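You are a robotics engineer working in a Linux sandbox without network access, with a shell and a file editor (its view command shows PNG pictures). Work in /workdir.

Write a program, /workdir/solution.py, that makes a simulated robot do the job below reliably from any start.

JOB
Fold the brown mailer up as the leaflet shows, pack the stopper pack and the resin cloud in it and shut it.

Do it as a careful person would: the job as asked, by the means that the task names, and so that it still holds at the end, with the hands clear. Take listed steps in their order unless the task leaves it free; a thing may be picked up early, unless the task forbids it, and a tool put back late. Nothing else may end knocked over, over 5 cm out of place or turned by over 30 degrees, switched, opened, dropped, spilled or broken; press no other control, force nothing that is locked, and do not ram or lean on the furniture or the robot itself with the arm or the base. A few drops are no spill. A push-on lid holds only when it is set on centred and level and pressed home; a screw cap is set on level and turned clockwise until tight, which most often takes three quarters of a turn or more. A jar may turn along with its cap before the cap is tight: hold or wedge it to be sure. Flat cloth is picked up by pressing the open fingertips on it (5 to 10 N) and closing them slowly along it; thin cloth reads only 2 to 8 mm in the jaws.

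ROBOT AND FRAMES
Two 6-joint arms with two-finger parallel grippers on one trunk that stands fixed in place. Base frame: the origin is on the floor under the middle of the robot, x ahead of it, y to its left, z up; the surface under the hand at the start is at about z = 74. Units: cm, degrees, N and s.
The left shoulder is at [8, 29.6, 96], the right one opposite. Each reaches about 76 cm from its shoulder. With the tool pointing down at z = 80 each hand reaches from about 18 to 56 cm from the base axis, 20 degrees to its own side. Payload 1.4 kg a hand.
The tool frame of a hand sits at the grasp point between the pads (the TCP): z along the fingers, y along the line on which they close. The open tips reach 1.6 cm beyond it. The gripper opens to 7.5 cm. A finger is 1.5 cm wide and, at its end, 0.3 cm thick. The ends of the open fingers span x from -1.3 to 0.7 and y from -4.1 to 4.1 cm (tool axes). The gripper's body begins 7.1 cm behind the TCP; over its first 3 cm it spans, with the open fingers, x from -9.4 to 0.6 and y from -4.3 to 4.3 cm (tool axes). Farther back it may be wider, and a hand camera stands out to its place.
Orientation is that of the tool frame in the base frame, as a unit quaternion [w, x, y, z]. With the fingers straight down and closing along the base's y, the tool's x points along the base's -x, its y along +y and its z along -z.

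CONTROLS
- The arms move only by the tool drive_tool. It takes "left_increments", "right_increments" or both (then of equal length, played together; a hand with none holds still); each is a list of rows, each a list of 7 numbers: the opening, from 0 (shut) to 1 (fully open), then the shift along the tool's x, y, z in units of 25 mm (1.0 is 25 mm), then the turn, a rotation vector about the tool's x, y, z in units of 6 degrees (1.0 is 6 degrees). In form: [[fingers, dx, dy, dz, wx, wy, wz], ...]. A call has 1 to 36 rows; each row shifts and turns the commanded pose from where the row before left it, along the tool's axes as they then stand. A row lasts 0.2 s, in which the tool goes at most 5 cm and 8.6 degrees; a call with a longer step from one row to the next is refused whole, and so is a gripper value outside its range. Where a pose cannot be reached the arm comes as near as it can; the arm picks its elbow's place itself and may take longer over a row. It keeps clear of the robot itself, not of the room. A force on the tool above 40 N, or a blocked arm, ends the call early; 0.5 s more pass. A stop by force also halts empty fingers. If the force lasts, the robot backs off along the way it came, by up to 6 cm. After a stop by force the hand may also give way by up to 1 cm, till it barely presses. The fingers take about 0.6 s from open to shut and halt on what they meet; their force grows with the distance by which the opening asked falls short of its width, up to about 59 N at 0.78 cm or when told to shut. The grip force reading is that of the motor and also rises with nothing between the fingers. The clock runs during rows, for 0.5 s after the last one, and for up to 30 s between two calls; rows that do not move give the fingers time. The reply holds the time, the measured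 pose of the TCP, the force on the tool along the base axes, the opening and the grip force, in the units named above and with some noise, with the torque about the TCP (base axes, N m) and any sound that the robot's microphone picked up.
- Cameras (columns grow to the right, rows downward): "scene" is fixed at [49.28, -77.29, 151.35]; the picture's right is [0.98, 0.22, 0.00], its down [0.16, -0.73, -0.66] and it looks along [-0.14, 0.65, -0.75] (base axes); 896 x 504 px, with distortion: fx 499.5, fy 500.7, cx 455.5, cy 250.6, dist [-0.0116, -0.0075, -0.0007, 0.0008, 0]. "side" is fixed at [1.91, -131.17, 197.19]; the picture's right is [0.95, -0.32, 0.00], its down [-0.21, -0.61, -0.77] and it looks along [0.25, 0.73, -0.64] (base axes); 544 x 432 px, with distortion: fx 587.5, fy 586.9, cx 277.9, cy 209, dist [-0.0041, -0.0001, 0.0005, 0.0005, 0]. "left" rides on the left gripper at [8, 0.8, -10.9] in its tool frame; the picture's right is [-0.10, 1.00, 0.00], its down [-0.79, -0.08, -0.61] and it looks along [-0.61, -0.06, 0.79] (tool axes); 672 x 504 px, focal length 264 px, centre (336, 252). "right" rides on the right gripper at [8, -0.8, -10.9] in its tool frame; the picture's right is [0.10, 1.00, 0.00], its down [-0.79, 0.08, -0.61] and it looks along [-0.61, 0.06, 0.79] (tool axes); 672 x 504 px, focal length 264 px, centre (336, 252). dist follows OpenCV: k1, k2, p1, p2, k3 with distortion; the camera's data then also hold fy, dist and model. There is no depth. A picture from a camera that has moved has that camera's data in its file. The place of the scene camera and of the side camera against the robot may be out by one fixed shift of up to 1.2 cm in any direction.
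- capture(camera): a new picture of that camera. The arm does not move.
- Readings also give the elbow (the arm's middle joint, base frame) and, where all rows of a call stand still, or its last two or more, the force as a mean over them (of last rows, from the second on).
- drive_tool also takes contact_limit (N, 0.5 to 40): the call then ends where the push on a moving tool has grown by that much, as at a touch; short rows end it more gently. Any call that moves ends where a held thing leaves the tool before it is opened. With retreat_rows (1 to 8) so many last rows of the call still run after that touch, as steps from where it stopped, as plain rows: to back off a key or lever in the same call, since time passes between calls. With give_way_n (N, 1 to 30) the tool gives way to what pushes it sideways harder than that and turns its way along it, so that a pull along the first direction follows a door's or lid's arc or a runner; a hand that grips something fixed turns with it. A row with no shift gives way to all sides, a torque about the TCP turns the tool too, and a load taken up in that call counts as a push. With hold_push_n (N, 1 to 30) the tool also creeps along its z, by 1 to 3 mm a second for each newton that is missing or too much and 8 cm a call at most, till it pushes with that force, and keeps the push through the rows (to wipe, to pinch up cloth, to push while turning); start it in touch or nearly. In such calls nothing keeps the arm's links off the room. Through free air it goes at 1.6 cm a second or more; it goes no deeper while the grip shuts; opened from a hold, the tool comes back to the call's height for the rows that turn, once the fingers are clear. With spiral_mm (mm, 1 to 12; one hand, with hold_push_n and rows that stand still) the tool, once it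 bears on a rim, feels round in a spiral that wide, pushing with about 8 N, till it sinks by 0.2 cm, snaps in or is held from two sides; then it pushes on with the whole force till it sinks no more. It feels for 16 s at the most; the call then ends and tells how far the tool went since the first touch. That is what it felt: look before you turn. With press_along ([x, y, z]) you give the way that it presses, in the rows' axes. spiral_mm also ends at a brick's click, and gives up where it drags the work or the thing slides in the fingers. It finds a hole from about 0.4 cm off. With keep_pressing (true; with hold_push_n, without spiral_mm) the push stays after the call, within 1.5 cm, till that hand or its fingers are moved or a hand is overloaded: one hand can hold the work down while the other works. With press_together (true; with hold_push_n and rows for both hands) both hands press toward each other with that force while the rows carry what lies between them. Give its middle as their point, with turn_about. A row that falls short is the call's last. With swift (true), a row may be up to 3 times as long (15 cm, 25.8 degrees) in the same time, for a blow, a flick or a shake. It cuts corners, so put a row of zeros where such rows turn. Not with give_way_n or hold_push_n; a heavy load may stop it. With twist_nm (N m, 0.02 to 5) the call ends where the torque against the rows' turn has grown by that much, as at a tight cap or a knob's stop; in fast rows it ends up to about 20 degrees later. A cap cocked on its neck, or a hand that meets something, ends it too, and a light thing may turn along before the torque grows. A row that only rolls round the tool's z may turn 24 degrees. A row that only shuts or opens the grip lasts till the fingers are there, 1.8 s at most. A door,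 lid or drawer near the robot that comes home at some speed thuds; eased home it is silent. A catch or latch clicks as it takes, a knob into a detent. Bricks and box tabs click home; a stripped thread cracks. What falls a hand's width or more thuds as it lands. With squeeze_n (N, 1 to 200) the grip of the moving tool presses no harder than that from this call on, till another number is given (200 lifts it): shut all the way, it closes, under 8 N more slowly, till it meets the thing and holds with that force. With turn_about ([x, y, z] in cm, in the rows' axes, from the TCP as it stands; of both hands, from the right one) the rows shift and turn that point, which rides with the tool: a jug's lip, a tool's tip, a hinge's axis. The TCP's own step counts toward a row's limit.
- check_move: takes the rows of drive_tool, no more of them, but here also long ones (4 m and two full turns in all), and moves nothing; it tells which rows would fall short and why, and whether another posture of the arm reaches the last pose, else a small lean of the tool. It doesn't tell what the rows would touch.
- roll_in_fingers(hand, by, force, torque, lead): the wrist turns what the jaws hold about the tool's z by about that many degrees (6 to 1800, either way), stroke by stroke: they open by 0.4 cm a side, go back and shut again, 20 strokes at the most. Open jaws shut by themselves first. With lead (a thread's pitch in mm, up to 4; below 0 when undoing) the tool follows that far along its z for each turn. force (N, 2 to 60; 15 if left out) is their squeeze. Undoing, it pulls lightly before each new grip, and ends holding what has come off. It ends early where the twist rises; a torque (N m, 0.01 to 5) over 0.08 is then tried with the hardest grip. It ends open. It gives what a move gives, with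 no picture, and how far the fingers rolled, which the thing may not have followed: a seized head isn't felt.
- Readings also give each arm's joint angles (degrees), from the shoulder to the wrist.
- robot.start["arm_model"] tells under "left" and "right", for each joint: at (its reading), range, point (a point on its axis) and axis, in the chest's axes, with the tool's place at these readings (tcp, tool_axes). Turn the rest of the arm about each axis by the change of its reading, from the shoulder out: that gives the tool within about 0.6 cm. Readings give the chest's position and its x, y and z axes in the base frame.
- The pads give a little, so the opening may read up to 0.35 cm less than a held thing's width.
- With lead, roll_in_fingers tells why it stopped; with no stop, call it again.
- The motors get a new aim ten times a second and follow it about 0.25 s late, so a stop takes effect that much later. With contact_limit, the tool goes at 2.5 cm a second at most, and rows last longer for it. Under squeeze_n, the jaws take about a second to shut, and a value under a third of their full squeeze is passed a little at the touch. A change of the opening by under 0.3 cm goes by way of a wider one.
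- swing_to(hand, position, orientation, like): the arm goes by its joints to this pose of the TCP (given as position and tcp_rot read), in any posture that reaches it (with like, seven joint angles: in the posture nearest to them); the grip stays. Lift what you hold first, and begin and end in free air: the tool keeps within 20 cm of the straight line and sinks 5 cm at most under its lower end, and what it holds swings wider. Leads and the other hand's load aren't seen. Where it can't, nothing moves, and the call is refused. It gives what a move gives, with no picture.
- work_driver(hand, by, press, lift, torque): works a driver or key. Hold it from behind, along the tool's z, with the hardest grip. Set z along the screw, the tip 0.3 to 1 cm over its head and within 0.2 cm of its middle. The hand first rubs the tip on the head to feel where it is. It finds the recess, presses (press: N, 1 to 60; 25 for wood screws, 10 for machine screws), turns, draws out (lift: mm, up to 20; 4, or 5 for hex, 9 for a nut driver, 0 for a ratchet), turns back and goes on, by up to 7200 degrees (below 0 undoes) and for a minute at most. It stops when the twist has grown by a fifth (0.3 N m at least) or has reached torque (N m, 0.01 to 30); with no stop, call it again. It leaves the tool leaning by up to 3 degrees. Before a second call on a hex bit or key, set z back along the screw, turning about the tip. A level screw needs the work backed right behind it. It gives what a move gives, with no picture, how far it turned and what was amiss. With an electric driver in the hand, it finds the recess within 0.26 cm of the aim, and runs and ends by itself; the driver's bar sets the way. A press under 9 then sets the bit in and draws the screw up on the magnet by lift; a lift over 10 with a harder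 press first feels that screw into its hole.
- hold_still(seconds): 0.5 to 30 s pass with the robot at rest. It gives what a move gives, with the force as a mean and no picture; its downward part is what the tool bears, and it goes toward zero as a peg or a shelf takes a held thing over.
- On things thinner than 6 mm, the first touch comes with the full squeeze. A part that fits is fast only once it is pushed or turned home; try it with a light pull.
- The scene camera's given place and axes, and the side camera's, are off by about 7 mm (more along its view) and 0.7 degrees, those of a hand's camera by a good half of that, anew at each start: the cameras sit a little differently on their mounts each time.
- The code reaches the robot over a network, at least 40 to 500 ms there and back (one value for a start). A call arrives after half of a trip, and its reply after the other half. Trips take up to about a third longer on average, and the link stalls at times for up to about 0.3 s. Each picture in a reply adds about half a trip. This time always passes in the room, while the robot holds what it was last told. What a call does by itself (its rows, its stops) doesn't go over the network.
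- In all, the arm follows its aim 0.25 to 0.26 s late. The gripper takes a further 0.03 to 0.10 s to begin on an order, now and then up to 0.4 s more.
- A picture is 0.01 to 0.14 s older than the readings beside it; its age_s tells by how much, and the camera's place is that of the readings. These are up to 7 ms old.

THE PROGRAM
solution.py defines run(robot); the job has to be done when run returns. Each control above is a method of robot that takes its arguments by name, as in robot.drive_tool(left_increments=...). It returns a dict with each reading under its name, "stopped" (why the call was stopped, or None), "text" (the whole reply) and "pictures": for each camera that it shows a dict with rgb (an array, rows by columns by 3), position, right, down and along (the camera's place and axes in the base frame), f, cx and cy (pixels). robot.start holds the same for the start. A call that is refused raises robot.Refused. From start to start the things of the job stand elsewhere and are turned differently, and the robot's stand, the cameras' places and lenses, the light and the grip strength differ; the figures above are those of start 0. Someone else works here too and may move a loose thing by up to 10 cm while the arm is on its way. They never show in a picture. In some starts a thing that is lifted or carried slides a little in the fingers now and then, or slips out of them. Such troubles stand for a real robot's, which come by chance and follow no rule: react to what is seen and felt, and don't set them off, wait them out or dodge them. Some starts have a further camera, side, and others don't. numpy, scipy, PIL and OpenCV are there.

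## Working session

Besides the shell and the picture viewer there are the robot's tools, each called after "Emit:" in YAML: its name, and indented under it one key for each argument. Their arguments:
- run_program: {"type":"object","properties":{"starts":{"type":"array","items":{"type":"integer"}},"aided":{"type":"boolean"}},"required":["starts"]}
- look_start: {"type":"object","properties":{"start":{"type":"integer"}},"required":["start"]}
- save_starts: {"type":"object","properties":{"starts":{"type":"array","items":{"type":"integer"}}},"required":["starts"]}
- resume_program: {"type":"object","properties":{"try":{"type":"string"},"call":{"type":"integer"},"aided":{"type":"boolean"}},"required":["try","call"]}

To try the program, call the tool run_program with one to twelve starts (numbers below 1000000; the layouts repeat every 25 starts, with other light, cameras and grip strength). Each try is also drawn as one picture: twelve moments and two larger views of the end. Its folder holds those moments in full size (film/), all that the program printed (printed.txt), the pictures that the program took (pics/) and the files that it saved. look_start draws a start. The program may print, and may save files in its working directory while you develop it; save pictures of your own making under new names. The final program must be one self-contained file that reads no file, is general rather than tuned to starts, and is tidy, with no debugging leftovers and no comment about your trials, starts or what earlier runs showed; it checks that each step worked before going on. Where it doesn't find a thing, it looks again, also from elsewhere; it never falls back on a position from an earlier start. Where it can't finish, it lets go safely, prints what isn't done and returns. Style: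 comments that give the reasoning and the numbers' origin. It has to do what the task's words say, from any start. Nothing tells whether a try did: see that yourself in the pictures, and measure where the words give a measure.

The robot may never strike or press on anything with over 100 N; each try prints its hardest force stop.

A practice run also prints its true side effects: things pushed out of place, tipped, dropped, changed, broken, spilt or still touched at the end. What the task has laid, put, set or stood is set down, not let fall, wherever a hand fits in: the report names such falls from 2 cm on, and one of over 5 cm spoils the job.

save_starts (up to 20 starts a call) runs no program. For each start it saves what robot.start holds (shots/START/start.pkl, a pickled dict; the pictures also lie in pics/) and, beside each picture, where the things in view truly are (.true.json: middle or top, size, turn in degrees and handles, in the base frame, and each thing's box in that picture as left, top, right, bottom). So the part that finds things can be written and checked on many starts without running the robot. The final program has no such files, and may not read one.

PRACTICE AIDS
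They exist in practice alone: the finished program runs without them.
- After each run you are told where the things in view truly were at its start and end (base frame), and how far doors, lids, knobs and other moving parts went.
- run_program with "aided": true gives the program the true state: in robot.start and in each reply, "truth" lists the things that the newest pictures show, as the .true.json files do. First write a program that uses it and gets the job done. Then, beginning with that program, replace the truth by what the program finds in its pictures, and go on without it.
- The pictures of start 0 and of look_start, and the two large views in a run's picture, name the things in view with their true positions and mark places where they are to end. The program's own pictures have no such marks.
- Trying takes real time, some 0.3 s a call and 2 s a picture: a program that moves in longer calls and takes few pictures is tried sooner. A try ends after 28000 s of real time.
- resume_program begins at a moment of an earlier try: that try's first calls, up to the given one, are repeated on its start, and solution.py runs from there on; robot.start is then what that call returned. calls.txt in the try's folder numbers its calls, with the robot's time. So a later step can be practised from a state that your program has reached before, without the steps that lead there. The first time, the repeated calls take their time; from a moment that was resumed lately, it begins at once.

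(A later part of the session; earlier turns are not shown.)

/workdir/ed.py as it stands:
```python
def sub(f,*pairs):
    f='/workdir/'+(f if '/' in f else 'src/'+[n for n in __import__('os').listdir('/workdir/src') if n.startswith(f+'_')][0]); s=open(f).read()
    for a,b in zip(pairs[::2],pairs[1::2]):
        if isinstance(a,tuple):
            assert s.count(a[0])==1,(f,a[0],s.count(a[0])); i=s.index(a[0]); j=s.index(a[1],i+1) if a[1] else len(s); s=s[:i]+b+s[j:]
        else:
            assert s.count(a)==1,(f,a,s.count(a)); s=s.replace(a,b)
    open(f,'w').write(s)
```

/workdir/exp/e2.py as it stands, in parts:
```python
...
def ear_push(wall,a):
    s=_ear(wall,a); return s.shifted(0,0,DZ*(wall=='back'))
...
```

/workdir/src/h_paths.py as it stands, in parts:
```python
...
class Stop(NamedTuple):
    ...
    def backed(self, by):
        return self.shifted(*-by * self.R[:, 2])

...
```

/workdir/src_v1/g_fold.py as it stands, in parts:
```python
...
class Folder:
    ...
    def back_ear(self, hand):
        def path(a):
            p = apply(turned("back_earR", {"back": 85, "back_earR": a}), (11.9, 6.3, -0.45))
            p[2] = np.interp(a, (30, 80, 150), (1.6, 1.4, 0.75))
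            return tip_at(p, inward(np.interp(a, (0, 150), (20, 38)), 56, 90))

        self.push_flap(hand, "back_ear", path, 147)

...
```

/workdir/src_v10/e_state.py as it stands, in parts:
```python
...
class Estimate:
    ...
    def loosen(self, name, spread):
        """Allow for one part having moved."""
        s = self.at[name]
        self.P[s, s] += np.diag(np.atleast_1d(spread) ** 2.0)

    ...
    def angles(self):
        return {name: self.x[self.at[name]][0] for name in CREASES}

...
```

```bash
cd /workdir && ls && cat fin mk && wc -l src/* && cat src/k_fold.py
```

```text
__pycache__
brief
clr.py
dev.py
dry
drys
ed.py
ends
ev
exp
fin
final_a.py
items
last
lg
ll
log.txt
lw
mk
mont
mvs
pics
runs
shots
show
sim
sm
solution.py
src
src_v1
src_v10
src_v2
src_v3
src_v4
src_v5
src_v6
src_v7
src_v8
src_v9
start0
t.py
t2.py
v
#!/bin/bash
# the final program: the sources without their debugging lines
cd /workdir; cat src/*.py | grep -v '# DEBUG$' > solution.py; python3 -m py_compile solution.py; python3 -m pyflakes solution.py 2>/dev/null; wc solution.py
#!/bin/bash
# mk exp.py [checkpoint.pkl ...]
cd /workdir; cat src/*.py exp/dbg.py > solution.py
e=$1; shift
python3 - "$@" >> solution.py <<'PY'
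import sys,re,os
o={}
for p in sys.argv[1:]:
    name=p.split('ck_')[1][:-4]
    t=[float(l.split()[5]) for l in open(os.path.dirname(p)+'/log.txt') if l.startswith('CHECKPOINT '+name+' ')][-1]
    o[t]=(name,open(p,'rb').read())
print('BLOBS='+repr(o))
PY
cat $e >> solution.py; python3 -m py_compile solution.py
   201 src/a_base.py
    39 src/b_cam.py
   164 src/c_model.py
   240 src/d_fit.py
   112 src/e_state.py
   165 src/f_rig.py
   126 src/g_find.py
   256 src/h_paths.py
   314 src/i_bench.py
   269 src/j_items.py
   423 src/k_fold.py
    92 src/l_run.py
  2401 total


# ---------- The folds -------------------------------------------------------------------------------------------------

SETTING_TIME = 30  # how long the stiffest creases are held bent, since card creeps under load
HOLDS = {front_grip: ("front", 4), front_bend: ("front", 4), lid_grip: ("back", 8)}  # the wall, the way in (cm)
# How a side may stand (outer wall, top, inner wall): latched, sprung back, or only partly raised.
SIDE_STATES = [(90, 80, 100), (50, 35, 65), (50, 20, 30), (48, 0, 0), (36, 0, 0), (24, 0, 0), (12, 0, 0), (0, 0, 0)]
# How the lid and its tuck flap may stand: shut, ajar with the flap inside, or sprung open.
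LID_STATES = [(90, 95), (80, 102), (70, 106)] + [(lid, 62) for lid in range(0, 71, 10)]


class Folder:
    """The folds. A crease keeps about six tenths of what it is bent, more if held, so each is overbent."""

    def __init__(self, bench):
        self.bench, self.rig, self.est = bench, bench.rig, bench.est
        self.holder = None  # the hand that holds the box by a wall
        self.grip_at = None  # its waypoint for each angle of that wall
        self.pin = None  # the hand that pins a flat side to the table
        self.rest = {"front": 84, "back": 84}  # how far up each wall stands when it is let go
        self.finished = set()

    def go(self, hand, stops, step=1.5, turn=7, **options):
        self.rig.move({hand: [(s.pose(hand, self.est.box()), s.gap) for s in stops]}, step, turn, **options)
        trace_stop(self, hand, stops[-1])  # DEBUG

    def come(self, hand, stop):
        self.bench.travel(hand, stop.pose(hand, self.est.box()), stop.gap)
        trace_stop(self, hand, stop)  # DEBUG

    def room(self, stops):
        return self.bench.room({hand: stop.pose(hand, self.est.box()) for hand, stop in stops.items()})

    def clamp(self, hand):
        self.rig.move({hand: (None, 0)}, squeeze_n=200)
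        if not self.has_card(hand):
            raise Failed("the jaws missed the card")

    def has_card(self, hand):
        return 0.08 < self.rig.opening(hand) < 0.8

    def furthest(self, hand, stop_at, angles):
        """The largest of the angles whose waypoint the arm reaches. A joint's stop may come 4 degrees early."""
        def reached(angle):
            stop, box = stop_at(angle), self.est.box()
            poses = stop.pressing(0).pose(hand, box), self.est.read_pose(hand, stop.pose(hand, box))
            return all(joints_for(hand, T)[1] > 4 and self_clearance({hand: T}) > 0.3 for T in poses)

        return max(filter(reached, angles), default=angles[0])

    def fold(self, hand, lookout, likely, least, act, tries=4, whole=False):
        """Work on a crease, the first of those whose likely angles are given, until it is seen to stay folded.

        With whole, the first attempts do not count if they were cut short, however the crease looks."""
        crease = next(iter(likely))
        if (crease, least) in self.finished:
            return
        for attempt in range(tries):
            log("== fold", crease, attempt)  # DEBUG
            counts = True
            try:
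                act()
            except Failed as why:
                log("   failed:", why)  # DEBUG
                counts = not whole or attempt > 1
                self.recover(hand)
            self.come(hand, lookout)
            if self.bench.inspect(hand, 0.8, **likely)[crease] >= least - attempt and counts:
                return self.finished.add((crease, least))
        raise Failed(f"the crease '{crease}' does not stay folded")

    def recover(self, hand):
        """After a mishap the working hand draws back, and a hand that holds the box sets it straight."""
        self.rig.back_off(hand)
        self.let_up()
        if self.holder == OTHER[hand]:
            self.go(self.holder, [self.grip_at()], 1, 4)
        else:
            self.holder = None
            self.bench.park(OTHER[hand])

    def hold_down(self, hand):
        """Pin the blank, lest the other hand push it away."""
        pin = first_good(PINS, lambda stop: self.room(*scoop_work(OTHER[hand], stop)), 14)[0]
        log("pin", [round(self.room(*scoop_work(OTHER[hand], stop))) for stop in PINS])  # DEBUG
        self.come(hand, pin.pressing(0).shifted(0, 0, 4))
        self.go(hand, [pin.pressing(0).shifted(0, 0, 1.2)])
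        self.pin = hand
        self.bench.bear_down({hand: pin.pose(hand, self.est.box())}, pin.press)

    def let_up(self):
        if self.pin:
            hand, self.pin = self.pin, None
            self.rig.move({hand: [pose(z * UP) @ self.rig.where(hand) for z in (0.5, 6)]}, 1.5)

    def take_hold(self, hand, grip_at, relay=True):
        """Grip a standing wall, by which the box is then held and moved."""
        if (self.holder, self.grip_at) == (hand, grip_at):
            return
        wall, depth = HOLDS[grip_at]
        approach = grip_at(self.est.angles()[wall]).backed(depth + 1).shifted(2, 0, 0).opened(4)
        work = together(hand, [grip_at(), grip_at(self.est.angles()[wall]), approach])
        margin = min(map(self.room, work[:2]))
        if not self.holder and margin < 4 and relay:
            # The box is first brought within reach by whichever grip has room.
            grips = [(h, grip) for grip in (front_grip, front_bend) for h in HANDS]
            helper, room = first_good(grips, lambda g: self.room({g[0]: g[1](self.est.angles()["front"])}), 8)
            log("hand over", hand, round(margin), helper, round(room))  # DEBUG
            if room > margin + 4:
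                self.take_hold(*helper, relay=False)
        self.carry(work)
        self.let_go()
        self.bench.park(OTHER[hand])
        for tries_left in (2, 1, 0):
            self.come(hand, approach)
            angle = self.bench.inspect(hand, 0.8)[wall]
            # Gripped a little high, the box is afterwards pressed lightly on the table.
            self.go(hand, [grip_at(angle).shifted(0, 0, 0.4).backed(by).opened(3.5) for by in (depth, 0)], 1)
            try:
                self.clamp(hand)
                return self.stand_up(hand, grip_at, angle)
            except Failed:
                self.rig.back_off(hand)
                if not tries_left:
                    raise

    def stand_up(self, hand, grip_at, angle):
        self.go(hand, [grip_at(a) for a in np.linspace(angle, 90, 5)], 1)
        self.holder, self.grip_at = hand, grip_at
        self.est.assume(HOLDS[grip_at][0], 90, 2)

    def let_go(self):
        if self.holder:
            hand, self.holder = self.holder, None
            wall, depth = HOLDS[self.grip_at]
            self.rig.move({hand: (None, 4.5)}, settle=1)
            self.go(hand, [self.grip_at(86).opened(4.5).backed(depth + 2)], 1.2)
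            self.est.assume(wall, self.rest[wall], 4)

    def carry(self, work):
        """If a hand holds the box, it moves it to where there is room for some work."""
        goal = self.holder and self.bench.better_spot(work + [{self.holder: self.grip_at()}], 14)
        if goal is not None:
            self.bench.park(OTHER[self.holder])
            B = self.est.box()
            grip = inv(B) @ self.rig.aim(self.holder)
            self.rig.move({self.holder: [between(B, goal, s) @ grip for s in np.linspace(0, 1, 5)]}, 2, 5)
            self.est.assume_box(goal, 0.5, 3)

    def prise(self, hand):
        """Lift the front wall far enough off the table for a finger to get under it."""
        def act():
            self.bench.slide(prise_work(hand), 7)
            self.bench.park(OTHER[hand])
            path = Prise(max(self.est.angles()["front"], 0))
            self.come(hand, path.down.shifted(0, 0, 6))
            self.bench.inspect(hand, 0.3)
            self.go(hand, [path.down.shifted(0, 0, 1.2 + path.height)], 2.5)
            self.bench.inspect(hand, 0.3)
            self.go(hand, [path.down.shifted(0, 0, 0.8)], 0.6)
            drop = self.bench.bear_down({hand: path.standing(0).pose(hand, self.est.box())}, 17)[hand]
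            closing = [path.standing(s).shifted(0, 0, -drop) for s in (0.25, 0.5, 0.75, 1)]
            self.go(hand, [s for s in closing for _ in range(2)], settle=2, squeeze_n=25)
            by = self.furthest(hand, path.rocked, range(30, 56, 2))
            # Lifting the edge takes 4 N; a squeeze of 12 N holds it by friction without buckling the card.
            self.go(hand, [closing[-1].opened(path.rocked(0).gap)], settle=2, squeeze_n=12)
            self.go(hand, [path.rocked(a).shifted(0, 0, -drop) for a in np.linspace(0, by, 8)], 2, 8)
            self.rig.wait(5)
            rest = 0.56 * (by - 10)
            free = path.at(rest, path.closing).opened(path.gap)._replace(point=path.down.point)
            self.go(hand, [path.rocked(rest).pressing(15), *[free.pressing(15)] * 3,
                           free.shifted(0, 0, 0.35), free.shifted(3, 0, 1.8)], 0.6, 4)

        self.fold(hand, Prise.LOOKOUT, {"front": range(0, 41, 10)}, 16, act, 7)

    def scoop_front(self, hand):
        """Get the low front wall into the jaws and stand it up."""
        self.bench.slide(scoop_work(hand), 2)
        self.hold_down(OTHER[hand])
        self.come(hand, Stop(vec(7, -11, 7), rx(25) @ inward(0, 20), 3))
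        angle = self.bench.inspect(hand)["front"]
        under = front_scoop(angle, 3).shifted(0, -0.5, 0)
        self.go(hand, [under.backed(2.8), under], 1)
        self.go(hand, [front_scoop(angle, 1.4), front_scoop(50, 0.4)], 0.5)
        self.clamp(hand)
        self.let_up()
        self.bench.park(OTHER[hand])
        self.stand_up(hand, front_bend, 50)

    def raise_front(self):
        """Prise the front wall up, take it in the jaws and bend it as far in as it goes."""
        hand = self.bench.best_hand(prise_work, self.est.box())[0]

        def act():
            if self.est.angles()["front"] < 10:
                self.prise(hand)
            if self.est.angles()["front"] < 50:
                self.scoop_front(hand)
            self.take_hold(hand, front_bend)
            self.carry(front_work(hand))
            most = self.furthest(hand, front_bend, range(120, 141))
            log("most", hand, most)  # DEBUG
            # At 142 degrees the ears bear on the side panels; the wall is pressed against that stop.
            push = [front_push(most, most + s * (148 - most), 12 * s) for s in (0.3, 0.6, 1)]
            self.go(hand, [front_bend(a) for a in np.linspace(90, most, 10)] + push, 1, 5)
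            self.rig.wait(SETTING_TIME)
            self.go(hand, push[::-1] + [front_bend(a).opened(0.5) for a in np.linspace(most, 90, 6)], 1)
            self.let_go()

        self.fold(hand, WALL_LOOKOUT, {"front": range(0, 85, 12)}, 82, act)

    def take_back(self, hand, lift):
        """Get the back wall's ear into the jaws, and return that wall's angle."""
        angle, other = self.est.angles()["back"], OTHER[hand]
        self.take_hold(other, front_grip)
        self.carry(back_work(hand))
        lowering = [tipping(hand, s, lift) for s in np.linspace(np.interp(angle, (0, 40), (1, 0)), 0, 5)]
        grip = (lowering[0][hand] if angle < 45 else back_grip(angle)).opened(FULL_GAP)
        self.come(hand, grip.backed(5.5))
        self.bench.inspect(hand)
        self.go(other, [stops[other] for stops in lowering[::-1]], 1, 3, settle=2)
        self.go(hand, [grip.backed(by).shifted(0, 0, -0.3 * by) for by in (4.5, 0)], 0.8)
        self.clamp(hand)
        if angle < 45:
            self.rig.move({h: [stops[h].pose(h, self.est.box()) for stops in lowering] for h in HANDS}, 0.6, 3)
        trace_stop(self, hand, back_grip(45))  # DEBUG
        return max(angle, 45)

    def raise_back(self):
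        """Bend the back wall by one of its ears; the lid comes along unbent."""
        hand = self.bench.best_hand(back_work, self.est.box())[0]
        lifts = iter((1.1, 3.5, 0, 2.3))  # if the ear is missed, it is offered at another height

        def act():
            self.go(hand, [back_grip(a) for a in np.linspace(self.take_back(hand, next(lifts)), 90, 6)], 1, 5)
            self.est.assume("back", 90, 5)
            self.let_go()
            self.bench.park(OTHER[hand])
            most = self.furthest(hand, back_grip, range(120, 143))
            log("most", hand, most)  # DEBUG
            self.go(hand, [back_grip(a) for a in np.linspace(90, most, 6)], 1, 5)
            self.rig.wait(SETTING_TIME)
            free = back_grip(84, 3)
            self.go(hand, [back_grip(a, 0.5) for a in np.linspace(most, 84, 6)] + [free, free.backed(5)], 1)

        self.fold(hand, STAND_OFF, {"back": range(0, 81, 10)}, 76, act)

    def stand_by(self, hand, grip_at, stops):
        """The other hand holds the box where this one has room, and this one looks at it."""
        for tries_left in (2, 1, 0):
            self.take_hold(OTHER[hand], grip_at)
            self.carry(together(hand, stops + [STAND_OFF], grip_at()))
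            self.come(hand, STAND_OFF)
            self.bench.inspect(hand, 0.8)
            if self.held_straight() or not tries_left:
                return
            self.let_go()

    def held_straight(self):
        """False if the box, as last seen, has slipped in the holder's jaws or out of them."""
        slip = pose_change(self.grip_at().pose(self.holder, self.est.box()), self.rig.where(self.holder))
        log("slip", slip.round(1))  # DEBUG
        return self.has_card(self.holder) and np.linalg.norm(slip[:3]) < 2.2 and np.linalg.norm(slip[3:]) < 6.5

    def fold_ear(self, hand, wall):
        """Push an ear round until it lies almost against its wall."""
        crease = wall + "_ear" + LETTER[hand]
        most, least = (160, 83) if wall == "front" else (163, 72)

        def act():
            if self.grip_at is front_grip:
                self.rest["back"] = self.est.angles()["back"]
            # The path suits a back wall at about 80 degrees; one that leans further out is held upright by the lid.
            grip_at = lid_grip if self.rest[wall] < 72 else front_grip
            if (self.holder, self.grip_at) != (OTHER[hand], grip_at):
                self.stand_by(hand, grip_at, EAR_WORK)
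            start = ear_push(wall, self.est.angles()[crease] - 28)
            self.go(hand, [start.shifted(4.5, 0, 2), start], 3)
            self.go(hand, [ear_push(wall, a) for a in np.linspace(self.est.angles()[crease] - 28, most, 13)], 0.7)
            self.rig.wait(4)
            self.go(hand, [ear_push(wall, a) for a in np.linspace(most, 65, 5)] + [ear_push(wall, 65).backed(5)], 1.2)

        self.fold(hand, EAR_LOOKOUT, {crease: range(0, 97, 12)}, least, act)

    def press_tab(self, hand):
        """Pinch the doubled side wall and drag it down until its tab is home."""
        rig, clicks = self.rig, self.rig.clicks
        self.go(hand, [side_pinch(1.6, 0, 2.3).shifted(-0.5, 0, 0)], 0.4)
        # The tab rides over the floor; pushed down meanwhile, it jams there. So the jaws shut unloaded.
        for lift in (0.2, 0.4, 0.6):
            z = apply(inv(self.est.box()) @ rig.where(hand), TIP)[2] + lift
            self.go(hand, [side_pinch(z, 0, rig.opening(hand)).shifted(-0.4, 0, 0), side_pinch(z, 0, 1.3)], 0.3,
                    squeeze_n=200)
            self.go(hand, [side_pinch(z, -3)], 0.5, settle=3, squeeze_n=18)
            if rig.opening(hand) < 1.25:  # three boards
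                break
        else:
            raise Failed("the inner wall does not close")
        # Only under a light squeeze does the outer pad slip, so that the push goes down the inner wall.
        while z > 0 and rig.force(hand)[2] < 24 and rig.clicks == clicks:
            z -= 0.5
            self.go(hand, [side_pinch(z, -5)], 0.3, settle=2, squeeze_n=10)
        self.go(hand, [side_pinch(z, -5, 2.5), side_pinch(3, 0, 3), side_pinch(6, 0, 5)])
        self.go(hand, [side_pinch(12, 0, FULL_GAP)], squeeze_n=200)

    def roll_side(self, hand):
        """Raise a side wall, roll it over the ears and press its tab home."""
        rig = self.rig
        names = [part + LETTER[hand] for part in ("outer", "top", "inner")]
        clicks = rig.clicks

        def scoop():
            # The holder tips the box by 7 degrees, so that the fingertips get under the far end.
            grip = rig.aim(self.holder)
            pivot = self.est.box() @ pose((-8.84 * SIDE[hand], 0, 0))
            self.go(hand, [SIDE_SCOOP[0].shifted(-2, -1, 5), SIDE_SCOOP[0]], 3)
            rig.move({self.holder: pivot @ pose(R=ry(-7 * SIDE[hand])) @ inv(pivot) @ grip}, 1, 3)
            try:
                self.go(hand, SIDE_SCOOP[1:] + [side_stroke(12, 45, 0)], 0.7)
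            finally:
                rig.move({self.holder: grip}, 0.5, 3)

        def roll(outer, top, inner):
            total = outer + top + inner
            if self.grip_at is lid_grip and (self.est.angles()["front"] < 82.5 or total > 100):
                # A front wall that leans out lifts its ear into the way of the side's top.
                near = [front_nudge(-8).shifted(4, 0, 6), front_nudge(-8)]
                self.go(hand, near + [front_nudge(-5.1)] * 4 + near[::-1] + [STAND_OFF], 1.2)
                self.est.assume("front", 84, 3)
            if total < 12:
                scoop()
            elif top + inner < 45:
                gap = np.interp(total, (55, 90), (0, FULL_GAP))
                end = on("innerR", 19.8, -1, -1, outerR=outer, topR=top, innerR=inner)
                touch = side_stroke(90, 45, gap)._replace(p=end)
                self.go(hand, [touch.shifted(5, 0, 5), touch.shifted(5, 0, 0), touch], 2)
            else:
                # A side that has sprung back is gathered in: the outer finger stands it up again.
                wide = Stop(vec(9.2, -1, 3.3), SIDE_ROLL[90].R, FULL_GAP, finger(-1, FULL_GAP))
                self.go(hand, [wide.shifted(7.5, 0, 4), wide.shifted(6, 0, 0)], 2)
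                self.go(hand, [wide], 0.8)
                total = 135
            self.go(hand, [stop for angle, stop in SIDE_ROLL.items() if angle > 1.2 * total], 0.8)

        def act():
            nonlocal clicks
            outer, top, inner = (self.est.angles()[name] for name in names)
            if outer + top + inner > 220:
                self.go(hand, [side_pinch(z, 0, 4) for z in (12, 3)], 1.5)
            else:
                clicks = rig.clicks
                roll(outer, top, inner)
            self.press_tab(hand)
            if rig.clicks == clicks:
                raise Failed("the tab did not click home")

        # A side whose tab has not taken springs back to about 50 degrees, unless the tab is wedged on the floor.
        self.fold(hand, STAND_OFF, dict(zip(names, zip(*SIDE_STATES))), 74, act, whole=True)
        for name, angle in zip(names, SIDE_STATES[0]):
            self.est.assume(name, angle, 0.5)
        self.rest["back"] = 84  # its ear is now locked in

    def fold_wing(self, hand):
        """Pinched flat against the lid, a wing comes back to just square."""
        crease = "wing" + LETTER[hand]

        def act():
            angle, back = self.est.angles()[crease], self.est.angles()["back"]
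            if angle < 40:
                astride = wing_grip(angle, back)._replace(gap=6.5, point=TIP)
                self.go(hand, [astride.backed(6), astride], 2)
                self.clamp(hand)
                self.go(hand, [wing_grip(a) for a in np.linspace(angle, 145, 16)], 0.7, 6)
                self.go(hand, [wing_grip(a) for a in (110, 85)] + [wing_grip(85).backed(5)], 1.2)
            v = np.interp(back, (80, 88), (4.6, 3.6))  # the front finger has to pass behind the wing's tip
            self.go(hand, [wing_pinch(15, 0, 4), wing_pinch(15, v, 6)], 3)
            self.go(hand, [wing_pinch(10, v, 6), wing_pinch(7, 2.5, 6), wing_pinch(5, 2.8, 5)], 0.9)
            self.go(hand, [wing_pinch(4.2, 3.8, 3.3), wing_pinch(4.4, 5.0, 0.6)], 0.5, settle=1)
            self.go(hand, [wing_pinch(5, 3, 5), wing_pinch(8, 2.3, 6), wing_pinch(14, 2.3, 6)], 1.2)

        self.fold(hand, LID_LOOKOUT, {crease: range(0, 97, 13)}, 78, act)

    def fold_tuck(self, hand):
        """Twist the tuck flap forward, so that it is bent and the lid is not."""
        def act():
            angles = self.est.angles()
            tuck, back = angles["tuck"], angles["back"] + 0.65 * angles["lid"]
            astride = tuck_grip(tuck, back)._replace(gap=6, point=TIP)
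            self.go(hand, [astride.shifted(8, 0, 5), astride.shifted(0, 0, 4.5), astride], 2)
            self.clamp(hand)
            self.go(hand, [tuck_grip(a, press=9) for a in np.linspace(tuck, 80, 9)], 1, 5)
            # The wrist turns no further; the upper finger pushes on alone, and the lid gives way a little.
            push = [tuck_grip(80 + 42 * s, 89 - 3 * s, min(5 * s, 3), 6) for s in np.linspace(0.1, 1, 6)]
            self.go(hand, push, 0.5, 5)
            self.rig.wait(3)
            # That has pushed the back wall back; it is drawn upright again before the flap is let go.
            easing = (105, 86, 3), (85, 87, 1), (75, 88), (75, 88), (68, 93), (62, 92, 1)
            self.go(hand, [tuck_grip(*state) for state in easing], 0.7)
            self.go(hand, [tuck_grip(45, 91, 3), tuck_grip(45, 91, 3).backed(6)], 1.2)

        self.fold(hand, LID_LOOKOUT, {"tuck": range(0, 73, 12)}, 44, act)

    def shut(self, hand):
        """Only the tuck flap's spring against the front wall holds the lid, so it is bent no further than needed."""
        def act():
            back, lid, tuck = (self.est.angles()[name] for name in ("back", "lid", "tuck"))
            if lid < 62 or tuck < 80:
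                over = lid_fork(lid, tuck, back, 5, 0).shifted(0, 0, 3.5 + lid / 12)
                self.go(hand, [over.shifted(8, 0, 3), over], 2)
                # The rear finger closes in only once it is below the corner.
                self.go(hand, [lid_fork(lid, *state) for state in (
                    (tuck, back, 5, 0), (85, 92, 3, 1), (105, 92, 2, 2), (120, 91, 1, 3), (120, 90))], 0.6, 5)
                # At 120 degrees the flap's end passes 1.4 cm inside the front wall.
                self.go(hand, [lid_fork(a, 120) for a in np.linspace(lid, 70, 8)], 0.7, 5)
                self.go(hand, [lid_press(78, gap=3), lid_press(80)], 0.7, 5)
            else:
                self.go(hand, [lid_press(lid, press=0).shifted(0, 0, z) for z in (6, 1)], 2)
            self.go(hand, [lid_press(88), lid_press(92, press=7)], 0.7, 5)
            self.rig.wait(SETTING_TIME)
            self.go(hand, [lid_press(90, press=0).shifted(0, 0, z) for z in (1, 11)], 1)

        self.fold(hand, STAND_OFF, dict(zip(("lid", "tuck"), zip(*LID_STATES))), 86, act)
```

```bash
cd /workdir && cat exp/e2.py && cat src/l_run.py && grep -n "def ear_push" -A40 src/h_paths.py
```

```text
DZ=0.7
_ear=ear_push
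def ear_push(wall,a):
    s=_ear(wall,a); return s.shifted(0,0,DZ*(wall=='back'))
def run(robot):
    telling(); b=main(robot,last='earsL'); b.rig.picture('scene'); tell('END')


# ---------- The job ---------------------------------------------------------------------------------------------------

class Job:
    """The leaflet's steps."""

    def __init__(self, robot):
        self.bench = Bench(Rig(robot))
        self.folder, self.packer = Folder(self.bench), Packer(self.bench)

    def steps(self):
        # Until one side is latched the walls are free to lean, so the first is rolled while the lid holds the back one.
        return [("finding the mailer and the items", self.bench.survey),
                ("moving the items out of the way", self.packer.clear_away),
                ("the front wall", self.folder.raise_front),
                ("the back wall", self.folder.raise_back),
                ("the right ears", lambda: self.ears("right")),
                ("the left ears", lambda: self.ears("left")),
                ("the left side wall", lambda: self.side("left", lid_grip)),
                ("the right side wall", lambda: self.side("right", front_grip)),
                ("packing the items", self.pack),
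                ("the lid's wings", self.wings),
                ("the tuck flap and the lid", self.lid),
                ("taking the hands away", self.bench.park)]

    def ears(self, hand):
        self.folder.stand_by(hand, front_grip, EAR_WORK)
        self.folder.fold_ear(hand, "back")
        self.folder.fold_ear(hand, "front")

    def side(self, hand, grip_at):
        self.folder.stand_by(hand, grip_at, SIDE_WORK)
        self.folder.roll_side(hand)

    def pack(self):
        self.folder.carry(PACK_WORK)
        self.folder.let_go()
        self.bench.park()
        for name in list(self.bench.items):
            self.packer.pack(name)

    def wings(self):
        for hand in HANDS:
            self.folder.stand_by(hand, front_grip, WING_WORK)
            self.folder.fold_wing(hand)

    def lid(self):
        """Shut the box, once the items are seen to leave the tuck flap its room."""
        bench, folder = self.bench, self.folder
        hand = bench.best_hand(lid_work, bench.est.box())[0]
        folder.carry(lid_work(hand))
        folder.let_go()
        bench.park(OTHER[hand])
        if bench.est.angles()["tuck"] < 20:
            self.packer.push_back(hand)
        folder.come(hand, LID_LOOKOUT)
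        bench.inspect(hand)
        folder.fold_tuck(hand)
        folder.shut(hand)

    def withdraw(self):
        """Let go of everything and take the hands away, as far as that can be done."""
        rig = self.bench.rig
        self.folder.holder = self.folder.pin = None
        if self.bench.table is None:
            return  # nothing has been touched yet
        for hand in HANDS:
            if not self.bench.parked(hand):
                rig.back_off(hand)
        for hand in HANDS:
            with suppress(Failed):
                self.bench.park(hand)


def run(robot):
    """Do the steps in turn. One that fails is begun anew with the hands clear, twice at most."""
    job = Job(robot)
    steps, failures = job.steps(), 0
    while steps:
        name, step = steps[0]
        try:
            step()
            steps, failures = steps[1:], 0
        except (Failed, ValueError) as why:
            job.withdraw()
            failures += 1
            if failures == 3:
                print(f"Gave up at {name}: {why}. Not done: {', '.join(name for name, _ in steps)}.")
                return
            print(f"Trouble with {name}: {why}. Beginning it anew.")
    print("The mailer is folded, packed and shut.")
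147:def ear_push(wall, angle):
148-    """The shut tips behind an ear. On the back ear they are low enough to pass under the wing,
149-    and 1 cm above its lower edge, under which they would lever the wall back."""
150-    if wall == "front":
151-        return Stop(on("front_earR", 11.8, -8.0, -0.45, front=90, front_earR=angle), inward(0, 43))
152-    p = on("back_earR", 11.9, 6.3, -0.45, back=86, back_earR=angle)
153-    p[2] = np.interp(angle, (30, 80, 160), (1.7, 2.1, 1.6))
154-    return Stop(p, inward(np.interp(angle, (0, 150), (20, 38)), 56, 90))
155-
156-
157-def side_stroke(total, tilt=45, gap=None):
158-    """The inner fingertip near the inner wall's end, with the side folded this far in all.
159-
160-    It slides toward that end as the wall comes down, which pulls the narrow top level.
161-    Without a gap given, the other finger stands just outside the outer wall."""
162-    def way(a):
163-        return vec(cosd(a), 0, sind(a))
164-
165-    outer, top = min(total, 90), min(total, np.interp(total, (230, 260), (180, 165)))
166-    end = vec(8.84, -1, BOARD / 2) + 6.3 * way(outer) + 0.67 * way(top) + 6.2 * way(total)
167-    spare = np.interp(total, (45, 90, 180, 255), (1.6, 2.6, 2.9, 1.4))
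168-    p = end - spare * way(max(total, 45)) + 0.15 * way(max(total, 45) - 90)
169-    if gap is None:
170-        gap = min((9.05 - p[0]) / cosd(tilt), FULL_GAP)
171-    return Stop(p, ry(tilt) @ forward(28), gap, TIP + (0, gap / 2, 0))
172-
173-
174-SIDE_SCOOP = [side_stroke(9, 45, 0).shifted(*d) for d in ((4.5, 0, 1.5), (3, 0, 0), (-0.3, 0, 0))]
175-SIDE_ROLL = {a[0]: side_stroke(*a) for a in (
176-    (25, 45, 0), (35, 45, 0), (45, 45, 0), (55, 45, 0), (67, 45, 3), (78, 45, 6), (90, 45, 7.5), (110, 45, 7.5),
177-    (130, 45, 7.5), (150, 45), (170, 40), (190, 25), (205, 13), (225, 4), (240, 0), (255, 0))}
178-
179-
180-def front_nudge(v):
181-    """The shut tips before the front wall."""
182-    return Stop(vec(5.5, v, 5), forward(28), 0, TIP - (0.7, 0, 0))
183-
184-
185-def side_pinch(z, roll=0, gap=0):
186-    """The jaws astride the doubled side wall."""
187-    return Stop(vec(8.5, -1, z), ry(roll) @ forward(28), gap)
```

```bash
cd /workdir && cat src/e_state.py && grep -n "def inspect" -A45 src/i_bench.py
```

```text
# ---------- What is known ---------------------------------------------------------------------------------------------

TABLE_Z = 74.0  # from the task
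# Spread of an arm's errors: joint zeros (degrees), then the hand's and the base's seat (cm, degrees).
# Together they come to the task's "some millimetres and mostly 2 to 6 degrees".
ARM_SPREAD = vec(1.3, 1.3, 1.3, 2.0, 2.0, 2.0, 0.15, 0.15, 0.15, 0.5, 0.5, 0.5, 0.25, 0.25, 0.4, 0.4, 0.4, 0.3)
ARM_PLAY = vec(0.12, 0.12, 0.1, 0.3, 0.3, 0.3)  # what is left from pose to pose (backlash)
SCENE_SPREAD = vec(1.2, 1.2, 1.2, 0.8, 0.8, 0.8)  # the task's bounds for the fixed camera


class Estimate:
    """One Kalman filter over the arms' and cameras' errors and the mailer's pose and creases."""

    def __init__(self):
        spreads = {"left": ARM_SPREAD, "right": ARM_SPREAD, "scene": SCENE_SPREAD, "play": ARM_PLAY,
                   "box": vec(2, 2, 0.01, 0.02, 0.02, 4)}
        spreads.update({name: vec(0.1) for name in CREASES})
        self.at, n = {}, 0
        for name, spread in spreads.items():
            self.at[name] = slice(n, n + len(spread))
            n += len(spread)
        self.x = np.zeros(n)
        self.P = np.diag(np.concatenate(list(spreads.values())) ** 2)
        self.mount = dict(CAMERA_MOUNT)

    def assume(self, name, value, spread):
        """Forget what was known of one part and start it afresh."""
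        s = self.at[name]
        self.x[s] = value
        self.P[s, :] = self.P[:, s] = 0
        self.P[s, s] = np.diag(np.atleast_1d(spread) ** 2.0)

    def assume_box(self, T, cm, deg):
        self.assume("box", (T[0, 3], T[1, 3], 0, 0, 0, atan2d(T[1, 0], T[0, 0])), (cm, cm, 0.01, 0.02, 0.02, deg))

    def loosen(self, name, spread):
        """Allow for one part having moved."""
        s = self.at[name]
        self.P[s, s] += np.diag(np.atleast_1d(spread) ** 2.0)

    def box(self, x=None):
        b = (self.x if x is None else x)[self.at["box"]]
        return pose(b[:3] + TABLE_Z * UP, rz(b[5]) @ from_rotvec((b[3], b[4], 0)))

    def angles(self):
        return {name: self.x[self.at[name]][0] for name in CREASES}

    def spread(self, name):
        return np.sqrt(np.diag(self.P)[self.at[name]])

    @staticmethod
    def error_model(hand, T):
        """How each of an arm's errors moves the tool at a read pose."""
        _, points, axes = arm_chain(hand, joints_for(hand, T)[0])
        p, R, O = T[:3, 3], T[:3, :3], np.zeros((3, 3))
        joints = np.hstack([np.radians(np.cross(axes, p - points)), axes]).T
        lever = np.radians(np.cross(np.eye(3), p - ARM_BASE[hand])).T
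        return np.hstack([joints, np.block([[R, O], [O, R]]), np.block([[np.eye(3), lever], [O, np.eye(3)]])])

    def true_pose(self, hand, read):
        return nudged(read, self.error_model(hand, read) @ self.x[self.at[hand]])

    def read_pose(self, hand, true):
        """The reading at which the tool truly stands at a pose."""
        read = true
        for _ in range(2):
            read = nudged(true, -self.error_model(hand, read) @ self.x[self.at[hand]])
        return read

    def see(self, view, tries=None):
        """Learn from a view; False if too little of it matches.

        tries lists guesses at the angles of some creases; the one that fits best is taken."""
        name, read = view.pic.camera, view.pic.read
        self.assume("play", 0, ARM_PLAY)
        model = self.error_model(name, read) if name in HANDS else None

        def camera(x):
            if model is None:
                return inv(self.box(x)) @ nudged(read, x[self.at[name]])
            return inv(self.box(x)) @ nudged(read, model @ x[self.at[name]] + x[self.at["play"]]) @ self.mount[name]

        n = len(self.x)
        now = camera(self.x)
        G = np.zeros((6 + len(CREASES), n))
        G[6:, n - len(CREASES):] = np.eye(len(CREASES))
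        for part in (name, "play", "box"):
            for i in range(n)[self.at[part]]:
                G[:6, i] = pose_change(now, camera(self.x + 1e-3 * np.eye(n)[i])) / 1e-3
        S = G @ self.P @ G.T + 1e-8 * np.eye(len(G))
        # Search as far along the edges' normals as the present doubt about the pose calls for.
        doubt = np.sqrt(np.diag(S))
        far = view.pic.f[0] * (doubt[:3].max() / np.linalg.norm(now[:3, 3]) + np.radians(doubt[3:6].max()))
        far = max(far, view.pic.f[0] * np.radians(doubt[6:].max()) * 8 / np.linalg.norm(now[:3, 3]))
        reaches = [r for r in (40, 25, 14) if r < 2.5 * far and (model is not None or r < 20)] + [8, 5, 4, 4]
        fits = [(fit_edges(view, now, {**self.angles(), **guess}, S, reaches), guess) for guess in tries or [{}]]
        (_, y, after, matches), guess = max(fits, key=lambda pair: pair[0].merit)
        for crease, angle in guess.items():
            self.x[self.at[crease]] = angle
        trace_fit(self, name, view, now, y, np.sum(matches > 0.2), len(matches))  # DEBUG
        if np.sum(matches > 0.2) < max(25, 0.55 * len(matches)):
            return False
        K = self.P @ G.T @ np.linalg.inv(S)
        step = K @ y
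        # A second pass makes up for the curvature of large corrections.
        step = step + K[:, :6] @ (y[:6] - pose_change(now, camera(self.x + step)))
        self.x = self.x + step
        self.P = self.P - K @ (S - after) @ K.T
        self.P = (self.P + self.P.T) / 2
        return True
169:    def inspect(self, camera, moved=0.4, **creases):
170-        """Measure the mailer's place, and the given creases starting from each of their likely angles."""
171-        self.est.loosen("box", (moved, moved, 0, 0, 0, 4 * moved))
172-        for name, angle in self.est.angles().items():
173-            # A raised wall stays wherever it is left, within some 8 degrees.
174-            self.est.loosen(name, 0.4 + 0.035 * abs(angle) * (name in ("front", "back", "lid")))
175-        for name, angles in creases.items():
176-            self.est.assume(name, angles[0], 6)
177-        tries = [dict(zip(creases, angles)) for angles in zip(*creases.values())]
178-        G.ask = creases  # DEBUG
179-        if not self.rig.look(camera, tries=tries):
180-            self.relocate(camera, tries)
181-        trace_state(self, creases)  # DEBUG
182-        return self.est.angles()
183-
184-    def room(self, poses, enough=-np.inf):
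185-        """The least margin of some poses: degrees in the joints, or four times the cm to anything."""
186-        least = min(joints_for(h, T)[1] for h, T in poses.items())
187-        if least > enough:
188-            least = min(least, 4 * self_clearance(poses))
189-        if least > enough and len(poses) == 2:  # the robot keeps its arms apart by their readings
190-            least = min(least, 4 * self_clearance({h: self.est.read_pose(h, T) for h, T in poses.items()}))
191-        if least > enough and self.table:
192-            pts, radii = spheres([c for h, T in poses.items() for c in arm_capsules(h, T)[3:] + hand_capsules(T)])
193-            least = min(least, 4 * (self.table.to_tall[self.table.index(pts)] - radii).min() + 4)
194-        return least
195-
196-    def best_spot(self, work, B):
197-        """Where to move the mailer from pose B for some work."""
198-        table = self.table
199-        spots = np.vstack([(B[0, 3], B[1, 3], yaw_of(B)), SPOTS])
200-        way = spots - spots[0]
201-        way[:, 2] = wrap(way[:, 2])
202-        cost = 0.2 * np.linalg.norm(way[:, :2], axis=1) + 0.05 * np.abs(way[:, 2])
203-        # The floor's middle, and whatever is pressed on, has to be well on the table.
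204-        pressed = [s.p for stops in work for s in stops.values() if s.press] + [(0, 0, 0)]
205-        limit = np.min([np.full(len(spots), AMPLE), 3 * table.depth(spots) - 9,
206-                        4 * table.depth(placed(spots, pressed)).min(1),
207-                        *(4 * self.elbow_room(spots[0] + s * way) + 9 * (1 - s) for s in (0.4, 0.7, 1))], 0)
208-        merits = np.full(len(spots), -np.inf)
209-        for i in [0, *np.argsort(cost - limit)]:
210-            enough, least = merits.max() + cost[i], limit[i]
211-            for stops in work:
212-                if least > enough:
213-                    poses = {hand: stop.pose(hand, flat_pose(*spots[i])) for hand, stop in stops.items()}
214-                    least = min(least, self.room(poses, enough))
```

```bash
cd /workdir && cat lw; ls runs | tail -8; grep -n "== fold\|TRUE\|true" runs/095_start1012/log.txt | cut -c1-220 | head -40
```

```text
#!/usr/bin/env python3
# lw run/start [from] [to]: waypoints with only those true values that changed
import sys,re,subprocess,os
t=subprocess.run(['/workdir/lg',*sys.argv[1:]],env={**os.environ,'V':'1'},capture_output=True,text=True).stdout
o=''; last={}
for l in t.split('\n'):
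    if l.startswith('TRUE'):
        m=re.search(r'\[(\S+), (\S+), (\S+)\] (\S+) (\S+)',l); d=dict(zip(('x','y','z','yaw','tilt'),map(float,m.groups())))
        d.update({a:float(b) for a,b in re.findall(r'(\w+)=(-?\d+)',l)})
        for k,v in d.items():
            if abs(v-last.get(k,-999))>=(.5 if len(k)==1 else 2): o+=f' {k}={v:g}'; last[k]=v
    else: o+='\n'+re.sub(r'>> stopped in (row \d+) \((.)\w* hand\): the (held thing|force)',r'>>\1 \2 \3',l.lstrip('.'))[:170].replace(' off ',' ').replace('-0. ','0 ').replace('. ',' ').replace('.]',']')
print(o)
092_start1025
093_start1008
093_start1012
093_start1016
093_start1024
094_start1012
095_start1012
096_start1012
2:    TRUE  [46.9, 1.2, 74.1] -59.0 0 back=80 back_earL=-4 front=84 wingL=-13
5:    TRUE  [46.9, 1.2, 74.1] -59.0 0 back=80 back_earL=-4 front=84 wingL=-13
7:    TRUE  [46.9, 1.0, 74.2] -59.0 0 back=79 back_earL=-4 front=88 wingL=-13
10:    TRUE  [46.0, 0.1, 74.1] -84.0 0 back=78 back_earL=-4 front=89 wingL=-13
13:== fold back_earR 0
15:    TRUE  [46.0, 0.1, 74.2] -84.0 0 back=78 back_earL=-4 front=89 wingL?-13
17:    TRUE  [46.5, 0.5, 74.2] -83.0 0 back=62 back_earL=-4 back_earR=114 front=89 wingL?-13
19:    TRUE  [46.4, 0.4, 74.1] -83.0 0 back=62 back_earL=-4 back_earR=65 front=89 wingL?-13
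21:    TRUE  [46.4, 0.4, 74.1] -83.0 0 back=62 back_earL=-4 back_earR=65 front=89 wingL?-13
23:== fold back_earR 1
25:    TRUE  [46.4, 0.3, 74.1] -83.0 0 back=62 back_earL=-4 back_earR=65 front=89 wingL?-13
27:    TRUE  [46.8, 0.6, 74.2] -83.0 0 back=52 back_earL=-4 back_earR=98 front=88 wingL?-13
29:    TRUE  [46.6, 0.4, 74.2] -83.0 0 back=60 back_earL=-4 back_earR=65 front=88 wingL?-13
31:    TRUE  [46.6, 0.4, 74.1] -83.0 0 back=60 back_earL=-4 back_earR=65 front=88 wingL?-13
33:== fold back_earR 2
35:    TRUE  [46.6, 0.4, 74.2] -83.0 0 back=61 back_earL=-4 back_earR=65 front=88 wingL?-13
37:    TRUE  [47.0, 0.6, 74.2] -82.0 0 back=52 back_earL=-4 back_earR=94 front=88 wingL?-13
39:    TRUE  [46.8, 0.5, 74.1] -83.0 0 back=61 back_earL=-4 back_earR=65 front=88 wingL?-13
41:    TRUE  [46.7, 0.5, 74.1] -83.0 0 back=61 back_earL=-4 back_earR=65 front=88 wingL?-13
43:== fold back_earR 3
46:    TRUE  [46.4, 0.3, 74.2] -70.0 0 back=62 back_earL=-4 back_earR=65 front=84 wingL=-14
48:    TRUE  [46.4, 0.3, 74.2] -70.0 0 back=62 back_earL=-4 back_earR=65 front=84 wingL=-14
51:    TRUE  [46.4, 0.3, 74.2] -70.0 0 back=62 back_earL=-4 back_earR=65 front=84 wingL=-14
53:    TRUE  [46.0, -0.2, 74.4] -70.0 1 back=86 back_earL=-4 back_earR=65 front=84 lid=4
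56:    TRUE  [45.2, -0.7, 74.3] -83.0 1 back=85 back_earL=-4 back_earR=65 front?84 lid=5
60:    TRUE  [45.2, -0.7, 74.3] -83.0 1 back=85 back_earL=-4 back_earR=65 front?84 lid=5
62:    TRUE  [45.5, -0.6, 74.3] -81.0 1 back=84 back_earL=-4 back_earR=160 front=84 lid=6 wingL=-4
64:    TRUE  [45.5, -0.6, 74.3] -82.0 1 back=86 back_earL=-4 back_earR=93 front?84 lid=5
66:    TRUE  [45.4, -0.6, 74.3] -83.0 1 back=86 back_earL=-4 back_earR=93 front?84 lid=5
68:== fold front_earR 0
71:    TRUE  [45.3, -0.5, 74.2] -82.0 0 back?81 back_earL=-4 back_earR=93 front?84 wingL=-8
73:    TRUE  [45.3, -0.5, 74.2] -82.0 0 back=81 back_earL=-4 back_earR=93 front=84 wingL=-8
75:    TRUE relocate [45.3, -0.5, 74.2] -82.0 0 back=81 back_earL=-4 back_earR=93 front=84 wingL=-8
78:    TRUE  [45.3, -0.5, 74.2] -82.0 0 back=81 back_earL=-4 back_earR=93 front=84 wingL=-8
80:    TRUE  [45.4, -0.8, 74.2] -82.0 0 back=80 back_earL=-4 back_earR=93 front=88 wingL=-8
83:    TRUE  [45.4, -0.8, 74.2] -82.0 0 back=80 back_earL=-4 back_earR?93 front=88 wingL=-8
87:    TRUE  [45.4, -0.8, 74.2] -82.0 0 back=80 back_earL=-4 back_earR=93 front=88 wingL=-8
89:    TRUE  [46.0, -0.4, 74.1] -81.0 0 back=78 back_earL=-4 back_earR=93 front=88 front_earR=157 wingL?-8
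91:    TRUE  [46.0, -0.4, 74.1] -81.0 0 back=78 back_earL=-4 back_earR=93 front=88 front_earR=91 wingL?-8
93:    TRUE  [46.0, -0.5, 74.1] -81.0 0 back=78 back_earL=-4 back_earR=93 front=88 front_earR=91 wingL?-8
```

```bash
cd /workdir && grep -c "== fold back_ear. 0" runs/0[78]*/log.txt runs/09*/log.txt 2>/dev/null | awk -F: '{s+=$2} END {print s}'; grep "== fold back_ear. [123]" runs/0[78]*/log.txt runs/09*/log.txt | cut -c1-80; sed -n 1,30p src/a_base.py
```

```text
202
runs/087_start71/log.txt:== fold back_earR 1
runs/087_start71/log.txt:== fold back_earR 2
runs/089_start144/log.txt:== fold back_earR 1
runs/095_start1012/log.txt:== fold back_earR 1
runs/095_start1012/log.txt:== fold back_earR 2
runs/095_start1012/log.txt:== fold back_earR 3
"""Fold the brown mailer as its leaflet shows, pack the stopper pack and the resin cloud, and shut it.

The arms' readings are off by more than the card's thickness, so a model of the mailer is fitted to
every picture. One filter learns from these fits the arms' and cameras' errors, the mailer's place and
the angle of each crease. The folds are paths in the mailer's own frame; before each, the mailer is
moved to where the joints have room for it, and after each, the crease is measured and bent again if
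it has sprung back too far.

Units are cm, degrees, N and s. Poses are 4 x 4 matrices. A crease's angle is 0 when it lies flat.
"""
import re
from contextlib import suppress
from itertools import product
from typing import NamedTuple

import numpy as np
import cv2
from scipy.optimize import least_squares
from scipy.spatial.transform import Rotation

# ---------- Geometry --------------------------------------------------------------------------------------------------

HANDS = ("left", "right")
UP = np.array([0.0, 0.0, 1.0])
TIP = 1.6 * UP  # the middle of the fingertips in the tool frame


def vec(*a):
    return np.array(a, float)
```

```bash
cd /workdir && python3 - <<'E'
from ed import sub
sub('k','''        def act():
            if self.grip_at is front_grip:
                self.rest["back"] = self.est.angles()["back"]
            # The path suits a back wall at about 80 degrees; one that leans further out is held upright by the lid.
            grip_at = lid_grip if self.rest[wall] < 72 else front_grip
''','''        attempts = count()

        def act():
            if self.grip_at is front_grip:
                self.rest["back"] = self.est.angles()["back"]
            # The path suits a back wall at about 80 degrees. One that leans further out, or may have given way to an
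            # earlier attempt, is held upright by the lid.
            grip_at = lid_grip if wall == "back" and (next(attempts) or self.rest["back"] < 72) else front_grip
''', '''        most, least = (160, 83) if wall == "front" else (163, 72)

        attempts''','''        most, least = (160, 83) if wall == "front" else (163, 72)
        attempts''',
'''[ear_push(wall, 65).backed(5)], 1.2)

''','''[ear_push(wall, 65).backed(5)], 1.2)
            self.est.loosen("back", 5 * (wall == "back"))

''')
sub('a','from itertools import product','from itertools import count, product')
sub('h','(1.7, 2.1, 1.6)','(1.8, 2.2, 1.7)')
E
grep -n "\bcount\b" src/*.py | head; sed -i 's/^DZ=.*/DZ=-0.8/' exp/e2.py; ./mk exp/e2.py runs/093_start1012/ck_back.pkl
```

```text
src/a_base.py:13:from itertools import count, product
src/k_fold.py:55:        With whole, the first attempts do not count if they were cut short, however the crease looks."""
src/k_fold.py:270:        attempts = count()
```

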